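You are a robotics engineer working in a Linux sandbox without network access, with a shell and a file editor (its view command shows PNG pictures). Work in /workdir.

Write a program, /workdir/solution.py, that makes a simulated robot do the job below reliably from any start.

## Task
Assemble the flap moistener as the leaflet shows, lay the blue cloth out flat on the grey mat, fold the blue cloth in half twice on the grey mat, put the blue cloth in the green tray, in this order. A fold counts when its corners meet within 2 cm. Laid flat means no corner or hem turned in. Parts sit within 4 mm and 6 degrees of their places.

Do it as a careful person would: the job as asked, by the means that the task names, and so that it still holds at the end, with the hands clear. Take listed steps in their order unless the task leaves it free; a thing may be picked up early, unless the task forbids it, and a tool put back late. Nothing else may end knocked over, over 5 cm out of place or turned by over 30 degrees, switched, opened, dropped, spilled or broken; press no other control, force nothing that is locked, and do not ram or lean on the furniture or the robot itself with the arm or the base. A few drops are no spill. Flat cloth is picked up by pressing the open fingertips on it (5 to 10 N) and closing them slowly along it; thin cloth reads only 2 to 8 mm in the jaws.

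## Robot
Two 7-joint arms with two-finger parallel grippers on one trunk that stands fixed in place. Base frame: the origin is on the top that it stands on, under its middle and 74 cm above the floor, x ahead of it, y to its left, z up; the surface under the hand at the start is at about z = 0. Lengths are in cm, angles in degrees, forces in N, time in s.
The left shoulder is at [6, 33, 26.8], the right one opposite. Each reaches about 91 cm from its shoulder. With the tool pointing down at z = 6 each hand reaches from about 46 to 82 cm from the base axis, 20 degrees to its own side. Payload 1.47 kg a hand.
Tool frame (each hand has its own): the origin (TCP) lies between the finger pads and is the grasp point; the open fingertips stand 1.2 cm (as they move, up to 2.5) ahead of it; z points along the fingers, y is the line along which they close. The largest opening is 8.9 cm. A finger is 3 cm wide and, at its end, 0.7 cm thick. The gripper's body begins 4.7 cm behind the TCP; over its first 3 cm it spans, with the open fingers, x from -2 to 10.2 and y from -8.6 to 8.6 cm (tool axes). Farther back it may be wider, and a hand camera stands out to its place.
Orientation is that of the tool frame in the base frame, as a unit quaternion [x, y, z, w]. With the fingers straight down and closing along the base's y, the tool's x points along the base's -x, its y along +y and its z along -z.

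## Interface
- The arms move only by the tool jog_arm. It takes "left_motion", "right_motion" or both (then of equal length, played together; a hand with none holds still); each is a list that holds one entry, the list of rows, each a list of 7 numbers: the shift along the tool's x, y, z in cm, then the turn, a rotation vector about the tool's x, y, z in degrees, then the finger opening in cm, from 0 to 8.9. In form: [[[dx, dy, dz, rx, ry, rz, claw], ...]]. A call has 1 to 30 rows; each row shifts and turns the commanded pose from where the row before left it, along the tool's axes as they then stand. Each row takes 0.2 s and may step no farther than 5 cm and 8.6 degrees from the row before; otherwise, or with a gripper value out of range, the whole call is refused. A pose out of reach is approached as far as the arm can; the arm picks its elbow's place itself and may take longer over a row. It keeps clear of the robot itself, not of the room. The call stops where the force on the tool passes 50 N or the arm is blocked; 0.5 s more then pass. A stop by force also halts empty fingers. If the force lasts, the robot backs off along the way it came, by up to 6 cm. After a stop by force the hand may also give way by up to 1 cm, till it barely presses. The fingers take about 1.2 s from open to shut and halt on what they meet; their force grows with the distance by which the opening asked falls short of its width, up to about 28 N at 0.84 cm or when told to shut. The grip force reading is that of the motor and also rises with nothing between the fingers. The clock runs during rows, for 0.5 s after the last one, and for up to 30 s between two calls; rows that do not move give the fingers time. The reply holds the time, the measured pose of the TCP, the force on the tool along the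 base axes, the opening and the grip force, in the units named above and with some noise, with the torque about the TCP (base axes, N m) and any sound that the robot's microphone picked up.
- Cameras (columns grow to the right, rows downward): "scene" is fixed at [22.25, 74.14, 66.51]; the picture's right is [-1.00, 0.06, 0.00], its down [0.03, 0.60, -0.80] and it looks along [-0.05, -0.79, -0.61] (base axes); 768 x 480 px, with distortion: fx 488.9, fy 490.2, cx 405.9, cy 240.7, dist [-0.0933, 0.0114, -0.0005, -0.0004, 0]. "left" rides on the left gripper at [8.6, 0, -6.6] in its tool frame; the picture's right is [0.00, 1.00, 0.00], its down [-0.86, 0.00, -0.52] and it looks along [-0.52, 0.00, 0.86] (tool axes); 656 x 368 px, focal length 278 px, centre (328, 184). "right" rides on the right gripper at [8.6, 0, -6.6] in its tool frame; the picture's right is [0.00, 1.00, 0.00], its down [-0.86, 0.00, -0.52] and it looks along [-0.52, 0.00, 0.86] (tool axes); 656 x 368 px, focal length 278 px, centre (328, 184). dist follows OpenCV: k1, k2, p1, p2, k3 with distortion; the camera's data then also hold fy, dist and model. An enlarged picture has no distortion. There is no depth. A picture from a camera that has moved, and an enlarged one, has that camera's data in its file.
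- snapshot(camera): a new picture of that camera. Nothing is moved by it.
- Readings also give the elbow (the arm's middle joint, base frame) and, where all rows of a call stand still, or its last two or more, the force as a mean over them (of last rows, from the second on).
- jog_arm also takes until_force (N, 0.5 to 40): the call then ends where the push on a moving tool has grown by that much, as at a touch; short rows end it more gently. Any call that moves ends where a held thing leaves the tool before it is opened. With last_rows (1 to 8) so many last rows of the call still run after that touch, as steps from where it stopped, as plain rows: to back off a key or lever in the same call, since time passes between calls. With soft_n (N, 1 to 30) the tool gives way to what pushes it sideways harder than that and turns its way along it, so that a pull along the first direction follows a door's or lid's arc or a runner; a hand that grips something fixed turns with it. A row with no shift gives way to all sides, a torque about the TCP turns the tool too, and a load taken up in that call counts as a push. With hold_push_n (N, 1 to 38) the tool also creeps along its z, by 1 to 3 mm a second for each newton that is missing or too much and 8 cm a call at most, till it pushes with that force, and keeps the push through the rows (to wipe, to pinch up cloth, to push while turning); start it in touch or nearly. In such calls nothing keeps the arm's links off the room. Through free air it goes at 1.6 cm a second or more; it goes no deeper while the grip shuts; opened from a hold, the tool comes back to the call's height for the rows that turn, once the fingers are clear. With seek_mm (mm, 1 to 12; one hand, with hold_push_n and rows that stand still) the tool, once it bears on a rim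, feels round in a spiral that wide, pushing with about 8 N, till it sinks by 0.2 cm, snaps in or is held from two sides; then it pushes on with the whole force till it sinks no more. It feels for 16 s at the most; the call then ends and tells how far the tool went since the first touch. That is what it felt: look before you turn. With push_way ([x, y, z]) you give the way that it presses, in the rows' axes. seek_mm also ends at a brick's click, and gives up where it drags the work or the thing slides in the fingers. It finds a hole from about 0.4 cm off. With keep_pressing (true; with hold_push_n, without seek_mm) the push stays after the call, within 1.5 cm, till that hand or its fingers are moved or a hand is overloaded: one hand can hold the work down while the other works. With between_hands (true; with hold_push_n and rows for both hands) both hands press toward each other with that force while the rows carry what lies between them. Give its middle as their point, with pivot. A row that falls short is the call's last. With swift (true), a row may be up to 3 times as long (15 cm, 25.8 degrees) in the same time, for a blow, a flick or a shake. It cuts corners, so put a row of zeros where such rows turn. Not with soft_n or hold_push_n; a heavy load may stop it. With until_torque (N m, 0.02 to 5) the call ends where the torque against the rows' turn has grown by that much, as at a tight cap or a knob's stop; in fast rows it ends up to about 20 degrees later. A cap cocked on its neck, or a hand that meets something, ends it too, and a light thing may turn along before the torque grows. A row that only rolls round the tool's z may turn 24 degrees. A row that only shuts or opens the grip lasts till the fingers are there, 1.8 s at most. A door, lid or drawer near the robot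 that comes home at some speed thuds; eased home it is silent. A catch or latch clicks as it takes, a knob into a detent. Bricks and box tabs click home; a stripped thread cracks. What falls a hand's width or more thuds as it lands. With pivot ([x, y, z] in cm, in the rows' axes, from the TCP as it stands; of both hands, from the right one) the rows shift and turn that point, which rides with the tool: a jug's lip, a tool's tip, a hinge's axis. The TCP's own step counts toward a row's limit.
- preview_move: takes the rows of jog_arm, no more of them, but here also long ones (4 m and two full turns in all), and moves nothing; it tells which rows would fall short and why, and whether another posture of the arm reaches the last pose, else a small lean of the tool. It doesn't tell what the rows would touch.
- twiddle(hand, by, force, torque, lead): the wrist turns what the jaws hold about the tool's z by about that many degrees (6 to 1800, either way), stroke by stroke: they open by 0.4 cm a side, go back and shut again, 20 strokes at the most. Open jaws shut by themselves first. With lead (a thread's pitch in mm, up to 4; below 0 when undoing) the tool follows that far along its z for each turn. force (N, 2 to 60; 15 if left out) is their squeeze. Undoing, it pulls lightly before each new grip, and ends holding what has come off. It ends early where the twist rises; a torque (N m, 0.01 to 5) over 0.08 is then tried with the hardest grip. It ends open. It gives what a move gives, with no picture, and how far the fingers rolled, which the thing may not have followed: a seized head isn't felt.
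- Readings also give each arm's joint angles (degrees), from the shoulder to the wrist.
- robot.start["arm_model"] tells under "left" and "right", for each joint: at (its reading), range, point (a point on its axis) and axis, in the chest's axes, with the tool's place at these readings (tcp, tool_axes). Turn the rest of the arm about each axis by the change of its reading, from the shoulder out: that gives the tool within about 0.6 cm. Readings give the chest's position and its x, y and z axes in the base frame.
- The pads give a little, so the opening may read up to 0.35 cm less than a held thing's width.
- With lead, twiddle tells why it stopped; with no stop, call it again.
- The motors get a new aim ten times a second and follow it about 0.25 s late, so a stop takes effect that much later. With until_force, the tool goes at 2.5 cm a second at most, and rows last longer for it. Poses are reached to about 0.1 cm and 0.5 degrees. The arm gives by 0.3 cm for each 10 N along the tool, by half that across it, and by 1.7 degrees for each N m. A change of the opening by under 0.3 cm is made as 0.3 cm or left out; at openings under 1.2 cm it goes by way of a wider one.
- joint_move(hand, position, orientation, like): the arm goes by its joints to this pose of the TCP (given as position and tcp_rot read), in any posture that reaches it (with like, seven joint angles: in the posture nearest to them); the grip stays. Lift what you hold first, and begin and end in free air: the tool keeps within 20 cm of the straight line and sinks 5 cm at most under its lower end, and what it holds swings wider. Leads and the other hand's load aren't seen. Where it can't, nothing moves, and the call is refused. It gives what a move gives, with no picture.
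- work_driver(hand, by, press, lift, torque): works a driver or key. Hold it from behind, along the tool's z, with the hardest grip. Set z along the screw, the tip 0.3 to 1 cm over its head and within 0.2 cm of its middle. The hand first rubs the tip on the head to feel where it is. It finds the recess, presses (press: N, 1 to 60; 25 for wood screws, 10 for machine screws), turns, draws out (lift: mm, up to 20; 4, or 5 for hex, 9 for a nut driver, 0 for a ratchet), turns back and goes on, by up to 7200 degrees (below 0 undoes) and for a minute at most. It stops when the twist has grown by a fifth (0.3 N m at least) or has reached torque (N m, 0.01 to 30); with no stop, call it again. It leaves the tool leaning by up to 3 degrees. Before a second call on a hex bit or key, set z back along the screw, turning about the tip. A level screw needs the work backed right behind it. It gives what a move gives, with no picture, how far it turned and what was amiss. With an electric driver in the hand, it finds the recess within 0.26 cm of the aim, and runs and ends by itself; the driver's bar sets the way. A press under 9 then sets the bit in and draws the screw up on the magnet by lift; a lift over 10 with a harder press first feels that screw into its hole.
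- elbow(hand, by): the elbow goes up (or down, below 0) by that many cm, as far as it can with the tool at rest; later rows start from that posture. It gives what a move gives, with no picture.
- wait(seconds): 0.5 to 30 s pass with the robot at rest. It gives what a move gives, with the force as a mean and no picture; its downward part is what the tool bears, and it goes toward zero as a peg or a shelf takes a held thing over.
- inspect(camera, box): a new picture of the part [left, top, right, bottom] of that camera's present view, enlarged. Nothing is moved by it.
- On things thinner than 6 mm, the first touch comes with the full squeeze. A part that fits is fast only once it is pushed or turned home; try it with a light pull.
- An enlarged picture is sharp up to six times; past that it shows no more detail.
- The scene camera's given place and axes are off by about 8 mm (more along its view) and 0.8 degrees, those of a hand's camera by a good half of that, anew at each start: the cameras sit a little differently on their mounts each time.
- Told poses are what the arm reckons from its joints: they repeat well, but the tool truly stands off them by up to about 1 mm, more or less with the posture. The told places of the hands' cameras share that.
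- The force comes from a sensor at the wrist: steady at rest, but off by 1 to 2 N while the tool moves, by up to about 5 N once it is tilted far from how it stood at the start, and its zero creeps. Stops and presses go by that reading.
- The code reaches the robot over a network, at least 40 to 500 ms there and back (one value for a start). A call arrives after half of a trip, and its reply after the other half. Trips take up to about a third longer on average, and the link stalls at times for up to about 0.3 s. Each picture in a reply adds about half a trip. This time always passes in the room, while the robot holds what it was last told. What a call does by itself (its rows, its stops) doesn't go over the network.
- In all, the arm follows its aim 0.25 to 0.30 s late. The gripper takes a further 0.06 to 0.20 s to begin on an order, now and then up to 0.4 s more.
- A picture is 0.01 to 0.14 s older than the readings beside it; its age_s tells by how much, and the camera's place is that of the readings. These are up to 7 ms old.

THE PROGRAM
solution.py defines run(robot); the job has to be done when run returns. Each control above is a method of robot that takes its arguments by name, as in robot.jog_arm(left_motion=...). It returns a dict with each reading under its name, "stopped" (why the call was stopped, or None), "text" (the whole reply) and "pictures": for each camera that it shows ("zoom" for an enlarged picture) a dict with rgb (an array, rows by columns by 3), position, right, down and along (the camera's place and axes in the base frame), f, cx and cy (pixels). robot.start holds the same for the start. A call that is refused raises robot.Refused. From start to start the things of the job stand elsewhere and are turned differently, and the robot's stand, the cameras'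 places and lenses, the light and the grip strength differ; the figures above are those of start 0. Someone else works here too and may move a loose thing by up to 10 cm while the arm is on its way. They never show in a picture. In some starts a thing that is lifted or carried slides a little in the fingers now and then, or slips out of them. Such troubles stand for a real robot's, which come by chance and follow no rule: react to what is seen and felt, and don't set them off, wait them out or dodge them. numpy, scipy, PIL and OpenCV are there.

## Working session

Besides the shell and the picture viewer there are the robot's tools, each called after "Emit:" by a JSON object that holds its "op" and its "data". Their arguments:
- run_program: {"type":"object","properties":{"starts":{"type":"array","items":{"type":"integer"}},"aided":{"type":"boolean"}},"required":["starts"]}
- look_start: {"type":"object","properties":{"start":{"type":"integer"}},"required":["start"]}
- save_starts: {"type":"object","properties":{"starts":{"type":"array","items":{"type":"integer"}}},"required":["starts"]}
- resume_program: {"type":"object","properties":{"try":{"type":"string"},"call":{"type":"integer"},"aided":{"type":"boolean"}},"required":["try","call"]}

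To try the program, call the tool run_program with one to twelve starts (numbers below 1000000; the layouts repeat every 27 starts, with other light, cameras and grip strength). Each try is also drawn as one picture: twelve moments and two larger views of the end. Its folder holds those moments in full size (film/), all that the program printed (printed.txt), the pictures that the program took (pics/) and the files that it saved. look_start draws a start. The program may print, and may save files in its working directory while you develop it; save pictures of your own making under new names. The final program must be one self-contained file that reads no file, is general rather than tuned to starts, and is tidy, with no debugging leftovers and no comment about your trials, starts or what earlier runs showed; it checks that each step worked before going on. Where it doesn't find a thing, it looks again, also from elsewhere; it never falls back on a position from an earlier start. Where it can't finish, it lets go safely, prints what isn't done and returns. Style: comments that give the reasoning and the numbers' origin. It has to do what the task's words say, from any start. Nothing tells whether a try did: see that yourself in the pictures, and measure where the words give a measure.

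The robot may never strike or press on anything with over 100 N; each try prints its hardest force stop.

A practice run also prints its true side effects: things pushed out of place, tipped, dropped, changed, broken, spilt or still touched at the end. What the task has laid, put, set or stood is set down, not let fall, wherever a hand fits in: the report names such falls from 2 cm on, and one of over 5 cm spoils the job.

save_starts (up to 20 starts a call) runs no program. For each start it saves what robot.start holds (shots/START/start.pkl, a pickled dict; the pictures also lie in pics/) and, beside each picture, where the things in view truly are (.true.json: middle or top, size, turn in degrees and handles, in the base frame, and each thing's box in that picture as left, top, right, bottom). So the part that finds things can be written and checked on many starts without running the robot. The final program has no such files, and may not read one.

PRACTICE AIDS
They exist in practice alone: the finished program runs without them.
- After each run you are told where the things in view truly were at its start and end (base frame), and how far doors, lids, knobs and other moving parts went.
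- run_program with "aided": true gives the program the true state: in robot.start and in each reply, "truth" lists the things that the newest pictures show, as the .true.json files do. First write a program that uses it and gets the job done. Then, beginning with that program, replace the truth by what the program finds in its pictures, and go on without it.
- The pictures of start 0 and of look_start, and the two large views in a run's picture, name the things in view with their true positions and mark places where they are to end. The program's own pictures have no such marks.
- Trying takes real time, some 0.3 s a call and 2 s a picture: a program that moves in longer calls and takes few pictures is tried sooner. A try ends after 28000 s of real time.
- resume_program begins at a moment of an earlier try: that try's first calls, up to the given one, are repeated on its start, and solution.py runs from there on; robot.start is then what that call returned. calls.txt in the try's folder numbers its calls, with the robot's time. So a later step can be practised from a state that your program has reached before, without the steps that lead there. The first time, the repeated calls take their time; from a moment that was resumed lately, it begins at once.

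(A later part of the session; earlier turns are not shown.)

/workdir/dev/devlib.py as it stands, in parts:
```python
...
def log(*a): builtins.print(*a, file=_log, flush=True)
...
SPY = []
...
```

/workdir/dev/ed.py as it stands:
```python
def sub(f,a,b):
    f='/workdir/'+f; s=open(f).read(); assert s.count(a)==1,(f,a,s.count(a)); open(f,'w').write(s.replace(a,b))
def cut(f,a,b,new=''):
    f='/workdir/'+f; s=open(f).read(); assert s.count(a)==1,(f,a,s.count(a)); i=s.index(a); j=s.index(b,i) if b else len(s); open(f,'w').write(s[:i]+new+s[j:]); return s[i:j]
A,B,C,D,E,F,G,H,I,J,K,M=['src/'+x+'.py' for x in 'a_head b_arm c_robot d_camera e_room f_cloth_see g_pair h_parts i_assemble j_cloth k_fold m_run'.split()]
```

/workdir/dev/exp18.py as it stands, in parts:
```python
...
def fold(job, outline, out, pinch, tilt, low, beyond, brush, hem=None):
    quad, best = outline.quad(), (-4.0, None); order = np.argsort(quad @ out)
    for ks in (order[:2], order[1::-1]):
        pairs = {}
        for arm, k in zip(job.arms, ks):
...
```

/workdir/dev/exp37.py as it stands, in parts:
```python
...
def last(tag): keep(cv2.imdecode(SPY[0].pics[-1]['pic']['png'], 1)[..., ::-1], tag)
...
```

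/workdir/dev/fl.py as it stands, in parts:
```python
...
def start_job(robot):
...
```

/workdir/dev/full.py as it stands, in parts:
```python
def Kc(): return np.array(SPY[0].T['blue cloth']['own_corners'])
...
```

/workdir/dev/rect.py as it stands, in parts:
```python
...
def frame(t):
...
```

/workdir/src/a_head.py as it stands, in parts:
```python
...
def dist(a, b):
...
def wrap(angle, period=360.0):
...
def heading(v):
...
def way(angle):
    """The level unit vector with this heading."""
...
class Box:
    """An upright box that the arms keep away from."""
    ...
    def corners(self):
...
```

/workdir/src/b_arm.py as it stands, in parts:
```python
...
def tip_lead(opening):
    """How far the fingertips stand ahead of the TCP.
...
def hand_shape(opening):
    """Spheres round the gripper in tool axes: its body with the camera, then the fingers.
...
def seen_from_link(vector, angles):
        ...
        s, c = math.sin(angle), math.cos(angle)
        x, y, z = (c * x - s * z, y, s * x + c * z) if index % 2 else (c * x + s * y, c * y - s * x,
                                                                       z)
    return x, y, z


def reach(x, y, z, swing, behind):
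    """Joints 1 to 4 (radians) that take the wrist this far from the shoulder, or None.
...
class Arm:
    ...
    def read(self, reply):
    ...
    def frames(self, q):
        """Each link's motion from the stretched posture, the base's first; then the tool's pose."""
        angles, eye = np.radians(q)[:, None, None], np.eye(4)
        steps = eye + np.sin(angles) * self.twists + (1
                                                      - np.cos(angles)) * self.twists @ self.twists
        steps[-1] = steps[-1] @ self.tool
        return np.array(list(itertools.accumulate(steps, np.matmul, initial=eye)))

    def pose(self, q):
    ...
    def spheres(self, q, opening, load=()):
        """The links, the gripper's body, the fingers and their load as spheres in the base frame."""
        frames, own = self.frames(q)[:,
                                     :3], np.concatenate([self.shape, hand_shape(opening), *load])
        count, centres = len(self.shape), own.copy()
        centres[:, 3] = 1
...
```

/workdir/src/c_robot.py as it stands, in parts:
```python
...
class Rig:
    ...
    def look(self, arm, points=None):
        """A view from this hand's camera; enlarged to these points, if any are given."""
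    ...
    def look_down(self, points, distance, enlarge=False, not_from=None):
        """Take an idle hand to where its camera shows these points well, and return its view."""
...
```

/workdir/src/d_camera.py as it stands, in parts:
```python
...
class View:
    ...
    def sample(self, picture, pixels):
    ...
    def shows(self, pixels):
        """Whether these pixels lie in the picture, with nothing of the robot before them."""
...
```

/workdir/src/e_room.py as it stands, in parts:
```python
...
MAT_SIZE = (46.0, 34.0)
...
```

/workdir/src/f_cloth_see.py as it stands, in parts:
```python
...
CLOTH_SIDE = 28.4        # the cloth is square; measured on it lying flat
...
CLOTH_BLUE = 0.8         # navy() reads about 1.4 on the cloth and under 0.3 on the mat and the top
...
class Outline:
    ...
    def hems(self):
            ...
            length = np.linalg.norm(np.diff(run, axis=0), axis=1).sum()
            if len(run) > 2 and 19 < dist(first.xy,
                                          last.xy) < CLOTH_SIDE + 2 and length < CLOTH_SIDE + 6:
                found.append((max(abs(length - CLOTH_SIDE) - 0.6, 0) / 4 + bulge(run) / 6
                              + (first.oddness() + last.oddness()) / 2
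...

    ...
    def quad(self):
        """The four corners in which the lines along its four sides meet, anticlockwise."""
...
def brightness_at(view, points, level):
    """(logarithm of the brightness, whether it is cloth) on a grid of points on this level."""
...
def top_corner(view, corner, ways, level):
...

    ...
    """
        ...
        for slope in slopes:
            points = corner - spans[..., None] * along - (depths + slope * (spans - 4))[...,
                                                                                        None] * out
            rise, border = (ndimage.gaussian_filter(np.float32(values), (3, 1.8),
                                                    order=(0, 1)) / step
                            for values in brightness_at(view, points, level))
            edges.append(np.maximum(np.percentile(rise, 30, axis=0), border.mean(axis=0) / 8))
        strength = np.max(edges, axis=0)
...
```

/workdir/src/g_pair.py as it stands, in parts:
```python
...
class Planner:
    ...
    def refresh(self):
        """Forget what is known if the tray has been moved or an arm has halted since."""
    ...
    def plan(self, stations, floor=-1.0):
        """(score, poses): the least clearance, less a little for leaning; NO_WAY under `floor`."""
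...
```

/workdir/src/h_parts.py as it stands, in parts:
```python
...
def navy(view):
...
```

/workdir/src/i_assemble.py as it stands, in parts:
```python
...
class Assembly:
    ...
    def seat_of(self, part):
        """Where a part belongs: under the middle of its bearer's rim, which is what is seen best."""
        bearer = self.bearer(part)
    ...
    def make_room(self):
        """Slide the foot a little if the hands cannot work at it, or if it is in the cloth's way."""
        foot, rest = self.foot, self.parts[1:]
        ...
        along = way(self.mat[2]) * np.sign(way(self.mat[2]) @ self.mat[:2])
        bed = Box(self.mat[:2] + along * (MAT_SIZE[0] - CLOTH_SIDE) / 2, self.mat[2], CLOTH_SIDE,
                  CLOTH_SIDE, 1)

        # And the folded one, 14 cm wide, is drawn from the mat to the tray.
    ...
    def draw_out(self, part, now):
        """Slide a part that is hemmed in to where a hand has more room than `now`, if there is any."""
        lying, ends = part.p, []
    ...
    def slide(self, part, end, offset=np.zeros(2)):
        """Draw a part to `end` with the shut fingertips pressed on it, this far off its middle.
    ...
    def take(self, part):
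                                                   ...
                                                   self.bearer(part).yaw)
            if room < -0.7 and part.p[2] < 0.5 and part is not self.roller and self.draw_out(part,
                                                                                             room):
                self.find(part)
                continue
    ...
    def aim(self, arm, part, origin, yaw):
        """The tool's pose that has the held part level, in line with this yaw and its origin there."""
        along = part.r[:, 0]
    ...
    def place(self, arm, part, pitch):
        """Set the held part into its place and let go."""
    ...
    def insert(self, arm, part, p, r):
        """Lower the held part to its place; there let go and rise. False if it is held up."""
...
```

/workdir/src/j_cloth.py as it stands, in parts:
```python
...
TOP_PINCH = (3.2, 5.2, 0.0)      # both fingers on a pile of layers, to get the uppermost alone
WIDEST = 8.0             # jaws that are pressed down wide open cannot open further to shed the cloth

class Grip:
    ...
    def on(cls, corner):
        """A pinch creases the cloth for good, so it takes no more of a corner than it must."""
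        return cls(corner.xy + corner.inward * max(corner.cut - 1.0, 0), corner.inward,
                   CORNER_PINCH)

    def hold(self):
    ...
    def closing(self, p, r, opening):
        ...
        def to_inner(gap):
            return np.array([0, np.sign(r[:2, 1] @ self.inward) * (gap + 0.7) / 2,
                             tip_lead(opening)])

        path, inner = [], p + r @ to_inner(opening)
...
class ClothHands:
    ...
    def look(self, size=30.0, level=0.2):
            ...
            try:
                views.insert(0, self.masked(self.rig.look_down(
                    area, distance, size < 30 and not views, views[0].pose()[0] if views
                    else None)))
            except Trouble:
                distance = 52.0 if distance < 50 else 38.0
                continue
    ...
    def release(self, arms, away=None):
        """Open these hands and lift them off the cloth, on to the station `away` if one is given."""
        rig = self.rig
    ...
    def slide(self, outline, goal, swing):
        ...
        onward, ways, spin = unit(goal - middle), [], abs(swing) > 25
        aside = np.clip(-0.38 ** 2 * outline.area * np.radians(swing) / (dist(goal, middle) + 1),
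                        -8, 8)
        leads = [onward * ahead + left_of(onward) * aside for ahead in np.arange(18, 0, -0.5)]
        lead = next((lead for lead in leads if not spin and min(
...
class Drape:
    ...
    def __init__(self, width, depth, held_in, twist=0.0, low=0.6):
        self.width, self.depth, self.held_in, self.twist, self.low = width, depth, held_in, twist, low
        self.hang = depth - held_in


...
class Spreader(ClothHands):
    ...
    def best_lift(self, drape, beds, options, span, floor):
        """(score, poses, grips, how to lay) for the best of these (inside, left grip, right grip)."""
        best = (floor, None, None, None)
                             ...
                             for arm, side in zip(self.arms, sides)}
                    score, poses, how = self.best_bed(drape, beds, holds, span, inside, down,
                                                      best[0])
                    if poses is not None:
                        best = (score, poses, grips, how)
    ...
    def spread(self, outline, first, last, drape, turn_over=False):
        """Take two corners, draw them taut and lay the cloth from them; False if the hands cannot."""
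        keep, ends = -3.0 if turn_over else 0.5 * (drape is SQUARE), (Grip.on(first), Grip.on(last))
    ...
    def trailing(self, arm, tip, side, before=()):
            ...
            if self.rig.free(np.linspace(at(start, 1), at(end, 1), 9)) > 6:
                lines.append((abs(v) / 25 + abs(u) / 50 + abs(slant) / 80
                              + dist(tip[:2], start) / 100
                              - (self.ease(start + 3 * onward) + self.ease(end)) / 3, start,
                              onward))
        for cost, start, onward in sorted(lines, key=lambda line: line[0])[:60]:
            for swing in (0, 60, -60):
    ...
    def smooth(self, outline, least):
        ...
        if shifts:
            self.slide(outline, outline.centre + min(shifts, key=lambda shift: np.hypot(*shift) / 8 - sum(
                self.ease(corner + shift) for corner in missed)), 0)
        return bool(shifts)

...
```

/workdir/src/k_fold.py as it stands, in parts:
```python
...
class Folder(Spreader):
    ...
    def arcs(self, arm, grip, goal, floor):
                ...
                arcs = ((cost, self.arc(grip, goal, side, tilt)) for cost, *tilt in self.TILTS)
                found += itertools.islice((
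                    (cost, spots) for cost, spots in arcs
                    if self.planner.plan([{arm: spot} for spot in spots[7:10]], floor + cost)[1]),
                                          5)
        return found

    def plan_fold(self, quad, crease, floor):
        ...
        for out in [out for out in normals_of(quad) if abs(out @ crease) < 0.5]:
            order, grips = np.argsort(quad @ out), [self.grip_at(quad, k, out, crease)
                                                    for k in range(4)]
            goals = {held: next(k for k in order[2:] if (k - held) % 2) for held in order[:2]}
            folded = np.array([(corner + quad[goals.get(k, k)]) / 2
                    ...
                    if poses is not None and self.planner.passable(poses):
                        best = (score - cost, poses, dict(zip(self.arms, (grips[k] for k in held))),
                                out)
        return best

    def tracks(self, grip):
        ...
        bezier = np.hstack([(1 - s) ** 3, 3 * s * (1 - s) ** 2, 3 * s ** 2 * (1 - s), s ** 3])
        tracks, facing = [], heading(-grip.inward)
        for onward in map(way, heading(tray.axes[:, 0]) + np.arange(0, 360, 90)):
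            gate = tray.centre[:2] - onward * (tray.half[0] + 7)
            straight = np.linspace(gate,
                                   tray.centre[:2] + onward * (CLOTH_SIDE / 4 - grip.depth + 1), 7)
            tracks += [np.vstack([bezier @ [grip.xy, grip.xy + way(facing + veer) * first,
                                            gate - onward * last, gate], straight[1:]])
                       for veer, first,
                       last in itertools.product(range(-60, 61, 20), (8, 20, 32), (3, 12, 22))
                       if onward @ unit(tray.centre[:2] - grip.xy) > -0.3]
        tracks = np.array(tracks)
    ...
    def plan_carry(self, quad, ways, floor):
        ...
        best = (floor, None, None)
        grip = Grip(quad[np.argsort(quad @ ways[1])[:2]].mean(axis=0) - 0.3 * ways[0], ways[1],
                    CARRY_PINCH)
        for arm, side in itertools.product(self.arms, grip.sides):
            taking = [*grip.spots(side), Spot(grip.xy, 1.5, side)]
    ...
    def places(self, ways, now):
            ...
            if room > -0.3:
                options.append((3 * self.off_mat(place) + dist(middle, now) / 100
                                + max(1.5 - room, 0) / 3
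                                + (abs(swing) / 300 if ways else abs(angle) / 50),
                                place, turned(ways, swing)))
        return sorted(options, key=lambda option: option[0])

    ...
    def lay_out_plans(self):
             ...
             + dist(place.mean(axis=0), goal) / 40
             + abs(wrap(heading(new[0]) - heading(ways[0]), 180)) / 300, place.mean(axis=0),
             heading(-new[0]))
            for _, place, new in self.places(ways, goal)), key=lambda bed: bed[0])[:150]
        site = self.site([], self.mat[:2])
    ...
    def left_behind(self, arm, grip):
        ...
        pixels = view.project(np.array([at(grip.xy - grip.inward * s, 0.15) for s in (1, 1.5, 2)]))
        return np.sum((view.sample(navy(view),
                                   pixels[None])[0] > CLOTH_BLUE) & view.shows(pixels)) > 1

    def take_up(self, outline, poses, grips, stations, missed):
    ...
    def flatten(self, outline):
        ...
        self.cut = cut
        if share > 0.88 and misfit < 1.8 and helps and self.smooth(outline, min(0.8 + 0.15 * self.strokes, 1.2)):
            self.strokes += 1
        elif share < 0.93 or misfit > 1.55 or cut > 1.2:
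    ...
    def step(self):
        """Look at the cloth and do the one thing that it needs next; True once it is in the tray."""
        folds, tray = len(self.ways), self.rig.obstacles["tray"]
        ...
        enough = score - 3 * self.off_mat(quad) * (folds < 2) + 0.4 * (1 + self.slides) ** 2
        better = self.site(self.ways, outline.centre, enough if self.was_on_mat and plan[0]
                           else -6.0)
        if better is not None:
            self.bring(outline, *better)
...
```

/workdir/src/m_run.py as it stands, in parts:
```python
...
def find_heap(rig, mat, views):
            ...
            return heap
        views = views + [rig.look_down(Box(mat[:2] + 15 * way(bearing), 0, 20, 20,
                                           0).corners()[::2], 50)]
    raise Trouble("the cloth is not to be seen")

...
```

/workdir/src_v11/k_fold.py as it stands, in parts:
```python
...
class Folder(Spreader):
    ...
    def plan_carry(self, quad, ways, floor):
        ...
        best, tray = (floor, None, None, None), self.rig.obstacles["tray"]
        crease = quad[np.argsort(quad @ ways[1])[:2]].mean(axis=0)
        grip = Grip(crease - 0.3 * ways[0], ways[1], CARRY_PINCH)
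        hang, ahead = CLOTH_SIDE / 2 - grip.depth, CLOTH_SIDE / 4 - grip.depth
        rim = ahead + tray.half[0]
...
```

```bash
cd /workdir/dev; python3 - <<'EOF'
from ed import *
sub(B,'''        x, y, z = (c * x - s * z, y, s * x + c * z) if index % 2 else (c * x + s * y, c * y - s * x,
                                                                       z)
''','''        if index % 2:
            x, z = c * x - s * z, s * x + c * z
        else:
            x, y = c * x + s * y, c * y - s * x
''')
sub(B,'''        angles, eye = np.radians(q)[:, None, None], np.eye(4)
        steps = eye + np.sin(angles) * self.twists + (1
                                                      - np.cos(angles)) * self.twists @ self.twists
''','''        angles, eye, twists = np.radians(q)[:, None, None], np.eye(4), self.twists
        steps = eye + np.sin(angles) * twists + (1 - np.cos(angles)) * twists @ twists
''')
sub(B,'''        """The links, the gripper's body, the fingers and their load as spheres in the base frame."""
        frames, own = self.frames(q)[:,
                                     :3], np.concatenate([self.shape, hand_shape(opening), *load])
''','''        """The links, the gripper, the fingers and their load as spheres in the base frame."""
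        frames = self.frames(q)[:, :3]
        own = np.concatenate([self.shape, hand_shape(opening), *load])
''')
sub(F,'''            if len(run) > 2 and 19 < dist(first.xy,
                                          last.xy) < CLOTH_SIDE + 2 and length < CLOTH_SIDE + 6:
''','''            chord = dist(first.xy, last.xy)
            if len(run) > 2 and 19 < chord < CLOTH_SIDE + 2 and length < CLOTH_SIDE + 6:
''')
sub(F,'''            points = corner - spans[..., None] * along - (depths + slope * (spans - 4))[...,
                                                                                        None] * out
            rise, border = (ndimage.gaussian_filter(np.float32(values), (3, 1.8),
                                                    order=(0, 1)) / step
                            for values in brightness_at(view, points, level))
''','''            inward = depths + slope * (spans - 4)
            points = corner - spans[..., None] * along - inward[..., None] * out
            rise, border = (ndimage.gaussian_filter(np.float32(values), (3, 1.8), (0, 1)) / step
                            for values in brightness_at(view, points, level))
''')
sub(I,'''"""Where a part belongs: under the middle of its bearer's rim, which is what is seen best."""''',
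 '''"""Where a part belongs: under the middle of its bearer's rim, as that is seen best."""''')
sub(I,'''"""Slide the foot a little if the hands cannot work at it, or if it is in the cloth's way."""''',
 '''"""Slide the foot a little if the hands cannot work at it or it is in the cloth's way."""''')
sub(I,'''        bed = Box(self.mat[:2] + along * (MAT_SIZE[0] - CLOTH_SIDE) / 2, self.mat[2], CLOTH_SIDE,
                  CLOTH_SIDE, 1)
''','''        bed = Box(self.mat[:2] + along * (MAT_SIZE[0] - CLOTH_SIDE) / 2, self.mat[2],
                  CLOTH_SIDE, CLOTH_SIDE, 1)
''')
sub(I,'''"""Slide a part that is hemmed in to where a hand has more room than `now`, if there is any."""''',
 '''"""Slide a part that is hemmed in to where a hand has more room than `now`, if it can."""''')
sub(I,'''            if room < -0.7 and part.p[2] < 0.5 and part is not self.roller and self.draw_out(part,
                                                                                             room):
''','''            slides = part.p[2] < 0.5 and part is not self.roller
            if room < -0.7 and slides and self.draw_out(part, room):
''')
sub(I,'''"""The tool's pose that has the held part level, in line with this yaw and its origin there."""''',
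 '''"""The tool's pose that has the held part level, in line with this yaw, at this origin."""''')
sub(M,'''        views = views + [rig.look_down(Box(mat[:2] + 15 * way(bearing), 0, 20, 20,
                                           0).corners()[::2], 50)]
''','''        area = Box(mat[:2] + 15 * way(bearing), 0, 20, 20, 0).corners()[::2]
        views = views + [rig.look_down(area, 50)]
''')
sub(J,'''WIDEST = 8.0             # jaws that are pressed down wide open cannot open further to shed the cloth''',
 '''WIDEST = 8.0             # jaws that are pressed down have to open a little more to shed the cloth''')
sub(J,'''        return cls(corner.xy + corner.inward * max(corner.cut - 1.0, 0), corner.inward,
                   CORNER_PINCH)
''','''        edge = corner.xy + corner.inward * max(corner.cut - 1.0, 0)
        return cls(edge, corner.inward, CORNER_PINCH)
''')
sub(J,'''            return np.array([0, np.sign(r[:2, 1] @ self.inward) * (gap + 0.7) / 2,
                             tip_lead(opening)])
''','''            sign = np.sign(r[:2, 1] @ self.inward)
            return np.array([0, sign * (gap + 0.7) / 2, tip_lead(opening)])
''')
sub(J,'''            try:
                views.insert(0, self.masked(self.rig.look_down(
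                    area, distance, size < 30 and not views, views[0].pose()[0] if views
                    else None)))
''','''            last = views[0].pose()[0] if views else None
            try:
                view = self.rig.look_down(area, distance, size < 30 and not views, last)
                views.insert(0, self.masked(view))
''')
sub(J,'''"""Open these hands and lift them off the cloth, on to the station `away` if one is given."""''',
 '''"""Open these hands and lift them off the cloth, on to the station `away` if given."""''')
sub(J,'''        aside = np.clip(-0.38 ** 2 * outline.area * np.radians(swing) / (dist(goal, middle) + 1),
                        -8, 8)
''','''        arm_of_pull = -0.38 ** 2 * outline.area * np.radians(swing) / (dist(goal, middle) + 1)
        aside = np.clip(arm_of_pull, -8, 8)
''')
sub(J,'''        self.width, self.depth, self.held_in, self.twist, self.low = width, depth, held_in, twist, low
        self.hang = depth - held_in
''','''        self.width, self.depth, self.held_in = width, depth, held_in
        self.twist, self.low, self.hang = twist, low, depth - held_in
''')
sub(J,'''"""(score, poses, grips, how to lay) for the best of these (inside, left grip, right grip)."""''',
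 '''"""(score, poses, grips, how to lay) for the best option (inside, left and right grip)."""''')
sub(J,'''                    score, poses, how = self.best_bed(drape, beds, holds, span, inside, down,
                                                      best[0])
''','''                    score, poses, how = self.best_bed(
                        drape, beds, holds, span, inside, down, best[0])
''')
sub(J,'''"""Take two corners, draw them taut and lay the cloth from them; False if the hands cannot."""''',
 '''"""Take two corners, draw them taut and lay the cloth from them; False if out of reach."""''')
sub(J,'''                lines.append((abs(v) / 25 + abs(u) / 50 + abs(slant) / 80
                              + dist(tip[:2], start) / 100
                              - (self.ease(start + 3 * onward) + self.ease(end)) / 3, start,
                              onward))
''','''                cost = (abs(v) / 25 + abs(u) / 50 + abs(slant) / 80 + dist(tip[:2], start) / 100
                        - (self.ease(start + 3 * onward) + self.ease(end)) / 3)
                lines.append((cost, start, onward))
''')
sub(J,'''            self.slide(outline, outline.centre + min(shifts, key=lambda shift: np.hypot(*shift) / 8 - sum(
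                self.ease(corner + shift) for corner in missed)), 0)
''','''            costs = [np.hypot(*shift) / 8 - sum(self.ease(corner + shift) for corner in missed)
                     for shift in shifts]
            self.slide(outline, outline.centre + shifts[np.argmin(costs)], 0)
''')
sub(K,'''                found += itertools.islice((
                    (cost, spots) for cost, spots in arcs
                    if self.planner.plan([{arm: spot} for spot in spots[7:10]], floor + cost)[1]),
                                          5)
''','''                fit = ((cost, spots) for cost, spots in arcs
                       if self.planner.plan([{arm: spot} for spot in spots[7:10]], floor + cost)[1])
                found += itertools.islice(fit, 5)
''')
sub(K,'''            order, grips = np.argsort(quad @ out), [self.grip_at(quad, k, out, crease)
                                                    for k in range(4)]
''','''            order = np.argsort(quad @ out)
            grips = [self.grip_at(quad, k, out, crease) for k in range(4)]
''')
sub(K,'''                        best = (score - cost, poses, dict(zip(self.arms, (grips[k] for k in held))),
                                out)
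''','''                        hands = {arm: grips[k] for arm, k in zip(self.arms, held)}
                        best = (score - cost, poses, hands, out)
''')
sub(K,'''        tracks, facing = [], heading(-grip.inward)
''','''        tracks, facing = [], heading(-grip.inward)
        curves = list(itertools.product(range(-60, 61, 20), (8, 20, 32), (3, 12, 22)))
''')
sub(K,'''            straight = np.linspace(gate,
                                   tray.centre[:2] + onward * (CLOTH_SIDE / 4 - grip.depth + 1), 7)
''','''            end = tray.centre[:2] + onward * (CLOTH_SIDE / 4 - grip.depth + 1)
            straight = np.linspace(gate, end, 7)
''')
sub(K,'''                       for veer, first,
                       last in itertools.product(range(-60, 61, 20), (8, 20, 32), (3, 12, 22))
''','''                       for veer, first, last in curves
''')
sub(K,'''        grip = Grip(quad[np.argsort(quad @ ways[1])[:2]].mean(axis=0) - 0.3 * ways[0], ways[1],
                    CARRY_PINCH)
''','''        crease = quad[np.argsort(quad @ ways[1])[:2]].mean(axis=0)
        grip = Grip(crease - 0.3 * ways[0], ways[1], CARRY_PINCH)
''')
sub(K,'''                options.append((3 * self.off_mat(place) + dist(middle, now) / 100
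                                + max(1.5 - room, 0) / 3
                                + (abs(swing) / 300 if ways else abs(angle) / 50),
                                place, turned(ways, swing)))
''','''                cost = (3 * self.off_mat(place) + dist(middle, now) / 100 + max(1.5 - room, 0) / 3
                        + (abs(swing) / 300 if ways else abs(angle) / 50))
                options.append((cost, place, turned(ways, swing)))
''')
sub(K,'''             + abs(wrap(heading(new[0]) - heading(ways[0]), 180)) / 300, place.mean(axis=0),
             heading(-new[0]))
''','''             + abs(wrap(heading(new[0]) - heading(ways[0]), 180)) / 300,
             place.mean(axis=0), heading(-new[0]))
''')
sub(K,'''        return np.sum((view.sample(navy(view),
                                   pixels[None])[0] > CLOTH_BLUE) & view.shows(pixels)) > 1
''','''        blue = view.sample(navy(view), pixels[None])[0] > CLOTH_BLUE
        return np.sum(blue & view.shows(pixels)) > 1
''')
sub(K,'''        if share > 0.88 and misfit < 1.8 and helps and self.smooth(outline, min(0.8 + 0.15 * self.strokes, 1.2)):
''','''        least = min(0.8 + 0.15 * self.strokes, 1.2)
        if share > 0.88 and misfit < 1.8 and helps and self.smooth(outline, least):
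''')
sub(K,'''"""Look at the cloth and do the one thing that it needs next; True once it is in the tray."""''',
 '''"""Look at the cloth and do the one thing that it needs next; True once it is put away."""''')
sub(K,'''        better = self.site(self.ways, outline.centre, enough if self.was_on_mat and plan[0]
                           else -6.0)
''','''        may_stay = self.was_on_mat and plan[0]
        better = self.site(self.ways, outline.centre, enough if may_stay else -6.0)
''')
EOF
cd ..; awk 'length > 100 {print FILENAME":"FNR": "$0}' src/*.py; cat dev/full.py; cat dev/devlib.py; cat dev/exp37.py; cat dev/go2.sh; cat dev/final.sh
```

```text
def Kc(): return np.array(SPY[0].T['blue cloth']['own_corners'])
def report(tag, folds):
    if 'blue cloth' not in SPY[0].T: return
    k = Kc(); D = np.linalg.norm(k[:, None] - k[None], axis=2); X = np.linalg.norm(k[:, None, :2] - k[None, :, :2], axis=2)
    if folds == 2: log('  ##', tag, 'D %.1f xy %.1f' % (D.max(), X.max()))
    elif folds == 1:
        ps = min((((0, 1), (2, 3)), ((0, 3), (1, 2))), key=lambda ps: D[ps[0]] + D[ps[1]]); log('  ##', tag, 'D', *['%.1f (xy %.1f)' % (D[p], X[p]) for p in ps])
_l2 = ClothHands.look
def _look2(s, *a):
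    r = _l2(s, *a)
    if getattr(s, 'ways', None): report('folds %d carried %d ways %s misfit %.1f' % (len(s.ways), s.rig.obstacles['tray'].inside(r.centre[None]).min() > 0, [round(heading(w)) for w in s.ways], s.misfit(r)), len(s.ways))
    return r
ClothHands.look = _look2
_wrap(Folder, 'fold', lambda s, a, r: 'toward %.0f lean %s' % (heading(a[3]), [np.round(np.degrees(a[1][7][x][1][:2, 2] @ np.array([a[3], left_of(a[3])]).T * -1)) for x in s.arms]))
_wrap(Folder, 'carry', lambda s, a, r: '')
_wrap(Folder, 'halve', lambda s, a, r: 'bed %s %d' % (a[3][1][1].round(), a[3][1][2]))
_wrap(ClothHands, 'stroke', lambda s, a, r: 'K %s' % r if s.ways else None)
_wrap(Folder, 'plan_next', lambda s, a, r: None if a[2] != -2.5 or sys._getframe(2).f_code.co_name != 'step' else '%.2f' % r[0])
import sys
_wrap(ClothHands, 'draw', lambda s, a, r: str(r))
_wrap(ClothHands, 'gather', lambda s, a, r: None if len(a[3]) > 1 else 'again %.2f' % a[0].opening)
_wrap(Folder, 'take_up', lambda s, a, r: ' '.join('%.2f' % x.opening for x in a[2]))
_wrap(Rig, 'raise_elbow', lambda s, a, r: '%s q %s' % (a[0].name, a[0].q.round()))
_wrap(Folder, 'left_behind', lambda s, a, r: '%s z %s' % (r, Kc()[:, 2]) if 'blue cloth' in SPY[0].T else str(r))
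_l3 = ClothHands.look
def _look3(s, *a):
    o = _l3(s, *a)
    if o.area / CLOTH_SIDE ** 2 > 0.88 and 'blue cloth' in SPY[0].T:
        K = Kc(); st = []
        for j in range(4):
            q = min(o.quad(), key=lambda q: dist(q, K[j, :2])); cut, i, z = -o.depth(q), (K[j, :2] - q) @ unit(o.centre - q), K[j, 2]
            kind = 'ok' if cut < 1.05 and i < 1.6 else 'under' if z < 0.2 and i > 2.2 else 'up' if z >= 0.2 and i > cut + 0.4 else 'pleat'
            if kind != 'ok': st.append('%d:%s %.1f/%.1f/%.1f' % (j, kind, cut, i, z))
        log('  ## flat', *st)
    return o
ClothHands.look = _look3
def _scatter(s, a, r):
    k = Kc() if 'blue cloth' in SPY[0].T else np.zeros((4, 3)); w = np.array(s.ways); c = max(a[0].quad(), key=lambda c: c @ sum(s.ways))
    return '%.1f top %s true %s' % (r, w @ (a[1] - c), ' '.join('(%.1f %.1f z%.1f)' % (*(w @ (x[:2] - c)), x[2]) for x in k[np.argsort(k[:, 2])]))
_wrap(Folder, 'scatter', _scatter)
_wrap(Folder, 'site', lambda s, a, r: None if time.process_time() - T0[0] < 3 else 'slow')
_site = Folder.site
T0 = [0]
def _site2(s, *a):
    T0[0] = time.process_time(); return _site(s, *a)
Folder.site = _site2
_survey = survey
def survey(rig):
    mat, views = _survey(rig); RIG.append((rig, mat))
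    pickle.dump({h: rig.arms[h].mount for h in HANDS}, open('mounts.pkl', 'wb'))
    return mat, views
RIG = []
_pa = Folder.put_away
def _put_away(s):
    pickle.dump((s.mat, ''), open('mat.pkl', 'wb'))
    pickle.dump({n: (type(o).__name__, o.__dict__) for n, o in s.rig.obstacles.items()}, open('room.pkl', 'wb'))
    log(SPY[0].n, 'CLOTH BEGINS', SPY[0].last['time_s']); _pa(s)
Folder.put_away = _put_away
_run = run
def run(robot):
    _run(Spy(robot))
# ---- DEV ONLY ----
import builtins, pickle, time
_log = open('log.txt', 'w')
np.set_printoptions(precision=2, suppress=True, linewidth=200)
def log(*a): builtins.print(*a, file=_log, flush=True)
CAP = 640
class Spy:
    def __init__(s, robot):
        s._r = robot; s.start = robot.start; s.Refused = robot.Refused; s.T = {}; s.n = 0; s.calls = open('spy.txt', 'w'); s.t0 = time.time(); s.note(robot.start); s.pics = []
        s.keep('start', robot.start); SPY.append(s)
    def note(s, r):
        for x in r.get('truth', []): s.T.setdefault(x['name'], {}).update(x)
        if 'left_position' in r: s.last = r
    def keep(s, tag, r):
        for c, p in r.get('pictures', {}).items():
            q = {k: v for k, v in p.items() if k != 'rgb'}; q['png'] = cv2.imencode('.png', p['rgb'][..., ::-1])[1]
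            s.pics[:] = s.pics[-1:]; s.pics.append(dict(n=s.n, tag=tag, cam=c, pic=q, truth=r.get('truth'), read={k: v for k, v in s.last.items() if k.startswith(('left_', 'right_', 'time'))}))
            pickle.dump(s.pics[-1], open('pics.pkl', 'ab'))
    def __getattr__(s, name):
        f = getattr(s._r, name)
        def call(**k):
            s.n += 1
            if s.n > CAP: raise RuntimeError('cap')
            try: r = f(**k)
            except s._r.Refused as e:
                builtins.print(s.n, name, 'REFUSED', e, file=s.calls, flush=True); raise
            s.note(r); s.keep(k.get('camera', name), r)
            hs = [h for h in HANDS if h + '_motion' in k or k.get('hand') == h]
            o = {a: b for a, b in k.items() if not a.endswith('_motion') and a not in ('position', 'orientation', 'like', 'hand')}
            msg = [x[:170] for x in r['text'].split('\n') if 'left_position' in r and not x.startswith(('left_', 'right_', 'chest', 'time_s')) and 'joints allow' not in x]
            builtins.print(s.n, '%.0f' % (time.time() - s.t0), r.get('time_s', ''), name, o, *['%s%d p%s f%s o%s q%s' % (h[0].upper(), len(k[h + '_motion'][0]) if h + '_motion' in k else 0, r[h + '_position'], r[h + '_wrist_force'], r[h + '_opening'], [int(x) for x in r[h + '_joint angles']]) for h in hs if h + '_position' in r], *msg, file=s.calls, flush=True)
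            return r
        return call
def truth_obstacles(rig, T):
    for n, x in T.items():
        if 'centre' in x and 'size' in x and 'cloth' not in n:
            sz = x['size'] if n != 'white roller' else [3.8, 8.8, 4.2]
            rig.obstacles[n] = Box(x['centre'][:2], x['yaw'], sz[0], sz[1], x['foot_top_z'][1])
    if 'grey mat' in T and 'moistener leaflet' in T:
        m = np.array(T['grey mat']['top'][:2]); n = way(T['grey mat']['yaw'] + 90)
        if n @ (np.array(T['moistener leaflet']['centre'][:2]) - m) < 0: n = -n
        rig.obstacles['wall'] = Wall(m + 48.5 * n, n)
def cam_pose(eye, side, lean=0.0):
    r = hand_down(side, CAMERA_LEAN - lean)
    return np.asarray(eye, float) - r @ CAMERA_AT, r
def guarded(f):
    def run(robot):
        try: f(robot)
        except Exception as e:
            import traceback; log(traceback.format_exc()[-1200:]); builtins.print('EXC', repr(e)[:100])
    return run

def _wrap(cls, name, show):
    f = getattr(cls, name)
    def g(self, *a, **k):
        t0 = time.process_time(); r = f(self, *a, **k); m = show(self, a, r)
        if m is not None: log(SPY[0].n, name, m, '(%.0fs)' % (time.process_time() - t0) if time.process_time() - t0 > 3 else '')
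        return r
    setattr(cls, name, g)
SPY = []
FITS = open('fits.pkl', 'wb')
def _fit(s, a, r):
    p = s.part; pts = s.edges(np.zeros(6))[0] @ p.r.T + p.p; u = s.view.project(pts)
    pickle.dump(dict(n=SPY[0].n, name=p.name, share=s.share, u=u, shown=s.view.shows(u)), FITS); FITS.flush()
    return '%s %.2f %s yaw %.1f tilt %.1f moved %s' % (p.name, s.share, p.p, p.yaw, np.degrees(np.arccos(min(p.r[2, 2], 1))), (p.middle() - s.middle) @ s.axes)
_wrap(Fit, 'adopt', _fit)
_wrap(Assembly, 'take', lambda s, a, r: '%s %s pitch %s open %s' % (a[0].name, r[0].name, r[1], r[0].opening))
_wrap(Assembly, 'insert', lambda s, a, r: '%s %s' % (a[1].name, r))
_wrap(Assembly, 'in_place', lambda s, a, r: '%s %s %s' % (a[0].name, r, (a[0].p - s.seat_of(a[0])) @ s.bearer(a[0]).r))
_wrap(Assembly, 'slide', lambda s, a, r: '%s %s %s' % (a[0].name, a[1:], r))
_wrap(Assembly, 'make_room', lambda s, a, r: '')
_wrap(Assembly, 'hunt', lambda s, a, r: a[0].name)
def print(*a): log(SPY[0].n if SPY else '', 'PRINT', *a); builtins.print(*[str(x).replace('; the commanded pose is now the measured one', '').replace('; looking again', '') for x in a])
def offs(job, tag):
    job.rig.robot.snapshot(camera='scene'); k = Kc(); D = np.linalg.norm(k[:, None] - k[None], axis=2); X = np.linalg.norm(k[:, None, :2] - k[None, :, :2], axis=2)
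    w = np.array(job.ways); ref = k[:, :2].mean(0)
    log('  @@', tag, 'D %.1f xy %.1f' % (D.max(), X.max()), *['(%.1f %.1f z%.1f)' % (*(w @ (c[:2] - ref)), c[2]) for c in k])
def last(tag): keep(cv2.imdecode(SPY[0].pics[-1]['pic']['png'], 1)[..., ::-1], tag)
def peek(job, tag, level):
    o = job.look(22, level); job.ways = [max(normals_of(o.quad()), key=lambda n: n @ old) for old in job.ways]
    last(tag); offs(job, tag); c = max(o.quad(), key=lambda c: c @ sum(job.ways)); top = top_corner(job.view, c, job.ways, level)
    log('  @@    top', np.array(job.ways) @ (top - c), 'scatter %.1f' % job.scatter(o, top)); return o, c, top
def run(robot):
    job = start_job(robot); job.planner.refresh(); job.centre = np.array(SPY[0].T['blue cloth']['centre'][:2]); job.ways = [way(0), way(90)]
    job.was_on_mat = True
    o, c, top = peek(job, 'start', 0.7)
    job.carry(o, *job.plan_carry(o.quad(), job.ways, -2.5)[1:])
    o, c, top = peek(job, 'tray', 1.1)
    inward = -unit(sum(job.ways))
    job.draw(top + 3.5 * inward, unit(c - top) * 2)
    o, c, top = peek(job, 'drawn', 1.1)
#!/bin/bash
cd /workdir; echo -e "$2" > /tmp/over.py; sed -n '1,/^_survey = survey/p' dev/full.py | head -n -1 > /tmp/full_part.py; dev/build.sh dev/clothlog.py /tmp/full_part.py dev/state.py dev/fl.py dev/$1 /tmp/over.py dev/tail.py
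#!/bin/bash
cd /workdir; cat src/[a-y]_*.py > solution.py; python3 -m py_compile solution.py; wc -l solution.py; date -u
```

```bash
cd /workdir; sed -i 's/log(SPY\[0\].n, .CLOTH BEGINS., SPY\[0\].last\[.time_s.\]); _pa(s)/log(SPY[0].n, "CLOTH BEGINS", SPY[0].last["time_s"]); return _pa(s)/' dev/full.py; grep -n "CLOTH BEGINS" dev/full.py; sed -i 's/^CAP = 640/CAP = 1000/' dev/devlib.py; cat dev/fl.py | head -40; cat dev/last.sh; cat > dev/exp38.py <<'EOF'
def run(robot):
    job = start_job(robot); job.planner.refresh(); job.centre = np.array(SPY[0].T['blue cloth']['centre'][:2]); job.begin([way(0), way(90)])
    k = Kc()[:, :2].mean(0) - job.centre
    job.ways = [way(0) * np.sign(k[0]), way(90) * np.sign(k[1])] if not FLIP else [way(0), way(90)]
    job.lay_out_plans = lambda: None
    job.rig.look(job.arms[0])
    global PATIENCE
    PATIENCE = job.rig.time + ROUND + 100
    for _ in range(7):
        try:
            if job.step(): break
        except Trouble as t:
            log('T', t); job.put_down()
        if not job.ways: break
    log('END', job.neat, job.passed, job.rig.time); hands_clear(job.rig)
EOF
cd dev; ./go2.sh exp38.py 'FLIP = True'
```

```text
57:    log(SPY[0].n, "CLOTH BEGINS", SPY[0].last["time_s"]); return _pa(s)
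def K(): return np.array(SPY[0].T['blue cloth']['own_corners'])
def report(tag, folds):
    k = K(); D = np.linalg.norm(k[:, None] - k[None], axis=2); X = np.linalg.norm(k[:, None, :2] - k[None, :, :2], axis=2)
    if folds == 2: log('  ##', tag, 'D %.1f xy %.1f' % (D.max(), X.max()), k.tolist())
    else:
        ps = min((((0, 1), (2, 3)), ((0, 3), (1, 2))), key=lambda ps: D[ps[0]] + D[ps[1]]); log('  ##', tag, 'D', *['%.1f (xy %.1f)' % (D[p], X[p]) for p in ps], k.tolist())
def start_job(robot):
    robot, rig, mat = resumed(robot)
    t = rig.obstacles['tray']; t.__class__ = Tray
    return Folder(rig, mat, np.mean(robot.T['blue cloth']['own_corners'], axis=0))
PEEKS = []
def keep(im, tag):
    im = cv2.resize((255 * (im[..., ::-1] / 255.) ** 0.6).astype(np.uint8), (384, 240), interpolation=cv2.INTER_AREA); cv2.putText(im, tag, (4, 18), 0, 0.6, (0, 255, 255), 2)
    PEEKS.append(im); n = 4; rows = [np.hstack((PEEKS + [im * 0] * n)[i:i + n]) for i in range(0, len(PEEKS), n)]; cv2.imwrite('peek.png', np.vstack(rows))
Kc = K
#!/bin/bash
cd /workdir; for R in $(ls runs | tail -${1:-1}); do echo "== $R"; grep -v "look truth\|release\|look area" runs/$R/log.txt | sed -e 's/ \[\[.*//' -e 's/\[ */[/g' -e 's/  */ /g' | cut -c1-200; done; cp runs/$R/peek.png view/a.png; date
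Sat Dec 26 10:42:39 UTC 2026
```

Emit:
{"op": "resume_program", "data": {"try": "084_start17", "call": 249, "aided": true}}

```text
start 17: the program ran to its end; ended at 606 s after 44 calls; force stops 0; side effects: none; picture: runs/104_start17/film.png
truly, at the start (base frame, cm): moistener foot middle [10.7, -11.5, 0.8], turned -59.0 degrees; blue well middle [28.2, -19.4, 2.6], turned -13.0 degrees; felt wick middle [41.9, -30.9, 0.9], turned -46.0 degrees; white roller middle [28.2, -30.2, 2.2], turned 11.0 degrees; steel collar middle [39.4, -18.7, 0.6], turned -66.0 degrees; blue cloth middle [27.2, 13.6, 2.4], its own corners [[25.1, 16.6, 0.1], [24.3, 3.1, 0.2], [23.0, 14.8, 4.7], [25.2, 24.0, 0.1]], 21% lying open; moistener leaflet middle [60.9, -22.1, 13.3], turned -101.0 degrees; green tray middle [27.2, -48.7, 1.1], turned -82.0 degrees; roller chock middle [28.3, -30.2, 0.6], turned -79.0 degrees
truly, at the end (base frame, cm): moistener foot middle [10.7, -11.5, 0.8], turned -59.0 degrees; blue well middle [10.7, -11.5, 3.6], turned -59.0 degrees; white roller middle [10.6, -11.4, 5.2], turned 31.0 degrees; steel collar middle [10.6, -11.5, 6.0], turned -59.0 degrees; blue cloth middle [28.1, -47.6, 0.9], its own corners [[32.9, -40.4, 0.5], [33.7, -39.7, 0.5], [33.6, -39.3, 1.1], [33.6, -40.2, 1.9]], 26% lying open; grey mat top [28.3, 14.0, 0.0], turned -90.0 degrees; green tray top [27.2, -48.7, 0.4], turned -82.0 degrees; yellow t-shirt middle [28.8, 49.4, 5.2], its own corners (two of the hem, then the upper outer ends) [[38.5, 52.5, 4.9], [38.2, 46.0, 5.5], [31.6, 43.8, 5.0], [31.0, 55.0, 5.0]], the middle of its top edge [38.7, 49.5, 4.7], 28% lying open; folded yellow t-shirt middle [30.6, 48.8, 3.0], turned -89.0 degrees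; folded yellow t-shirt middle [30.1, 49.2, 1.0], turned -91.0 degrees; green tray middle [27.2, -48.7, 1.1], turned -82.0 degrees; roller chock middle [28.3, -30.2, 0.6], turned -79.0 degrees
```

```bash
cd /workdir; dev/last.sh 1 2>&1 | head -40; python3 - <<'EOF'
import re
s=open('dev/exp38.py').read()
open('dev/exp39.py','w').write('''def run(robot):
    job = start_job(robot); job.planner.refresh(); job.centre = np.array(SPY[0].T['blue cloth']['centre'][:2]); job.begin([way(0), way(90)])
    job.rig.obstacles['fake'] = Box(np.array([28., -18.]), 0, 30, 8, 7.3)
    job.rig.look(job.arms[0]); job.planner.refresh()
    global PATIENCE
    PATIENCE = job.rig.time + ROUND + 100
    for _ in range(7):
        try:
            if job.step(): break
        except Trouble as t:
            log('T', t); job.put_down()
        if not job.ways: break
    log('END', job.neat, job.passed, job.rig.time); hands_clear(job.rig)
''')
EOF
cd dev; ./go2.sh exp39.py ''
```

```text
== 104_start17
 ## folds 2 carried 0 ways [0, 90] misfit 0.7 D 1.7 xy 1.3
10 stroke K True 
 ## folds 2 carried 0 ways [4, 92] misfit 0.7 D 1.8 xy 1.4
12 scatter 1.5 top [-0.77 -0.95] true (-0.7 -1.0 z0.1) (-0.1 -0.8 z0.1) (-0.1 -0.3 z0.7) (-1.1 -1.4 z1.5) 
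18 draw True 
 ## folds 2 carried 0 ways [4, 92] misfit 0.6 D 1.7 xy 1.4
21 scatter 1.3 top [-0.77 -0.91] true (-0.8 -0.8 z0.1) (-0.2 -0.6 z0.1) (-0.1 -0.1 z0.8) (-1.1 -1.2 z1.5) 
23 plan_next 1.08 
28 pinch r 0.35 
29 take_up 0.33 
33 carry 
 ## folds 2 carried 1 ways [8, 97] misfit 0.9 D 1.9 xy 1.6
35 scatter 1.1 top [-1.1 -0.81] true (-0.5 -0.4 z0.5) (-0.2 -0.3 z0.7) (-0.4 0.1 z1.4) (-1.3 -1.2 z2.0) 
40 draw True 
 ## folds 2 carried 1 ways [10, 103] misfit 0.8 D 1.6 xy 1.3
42 scatter 0.7 top [-0.05 -0.85] true (-1.0 -1.2 z0.5) (-0.1 -0.6 z0.5) (-0.1 -0.2 z1.1) (-0.3 -1.1 z1.9) 
END True True 605.9
cp: cannot stat 'runs/104_start17/peek.png': No such file or directory
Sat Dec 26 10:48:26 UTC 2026
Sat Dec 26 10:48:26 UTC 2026
```

Emit:
{"op": "resume_program", "data": {"try": "084_start17", "call": 249, "aided": true}}

```text
start 17: the program ran to its end; ended at 609 s after 43 calls; force stops 0; side effects: none; picture: runs/105_start17/film.png
truly, at the start (base frame, cm): moistener foot middle [10.7, -11.5, 0.8], turned -59.0 degrees; blue well middle [28.2, -19.4, 2.6], turned -13.0 degrees; felt wick middle [41.9, -30.9, 0.9], turned -46.0 degrees; white roller middle [28.2, -30.2, 2.2], turned 11.0 degrees; steel collar middle [39.4, -18.7, 0.6], turned -66.0 degrees; blue cloth middle [27.2, 13.6, 2.4], its own corners [[25.1, 16.6, 0.1], [24.3, 3.1, 0.2], [23.0, 14.8, 4.7], [25.2, 24.0, 0.1]], 21% lying open; moistener leaflet middle [60.9, -22.1, 13.3], turned -101.0 degrees; green tray middle [27.2, -48.7, 1.1], turned -82.0 degrees; roller chock middle [28.3, -30.2, 0.6], turned -79.0 degrees
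truly, at the end (base frame, cm): moistener foot middle [10.7, -11.5, 0.8], turned -59.0 degrees; blue well middle [10.7, -11.5, 3.6], turned -59.0 degrees; white roller middle [10.6, -11.4, 5.2], turned 31.0 degrees; steel collar middle [10.6, -11.5, 6.0], turned -59.0 degrees; blue cloth middle [27.2, -48.3, 0.9], its own corners [[32.9, -40.6, 0.5], [32.9, -40.3, 0.8], [32.5, -39.9, 1.6], [32.8, -42.8, 2.0]], 26% lying open; grey mat top [28.3, 14.0, 0.0], turned -90.0 degrees; green tray top [27.2, -48.7, 0.4], turned -82.0 degrees; yellow t-shirt middle [28.8, 49.4, 5.2], its own corners (two of the hem, then the upper outer ends) [[38.5, 52.5, 4.9], [38.2, 46.0, 5.5], [31.6, 43.8, 5.0], [31.0, 55.0, 5.0]], the middle of its top edge [38.7, 49.5, 4.7], 28% lying open; folded yellow t-shirt middle [30.6, 48.8, 3.0], turned -89.0 degrees; folded yellow t-shirt middle [30.1, 49.2, 1.0], turned -91.0 degrees; green tray middle [27.2, -48.7, 1.1], turned -82.0 degrees; roller chock middle [28.3, -30.2, 0.6], turned -79.0 degrees
```

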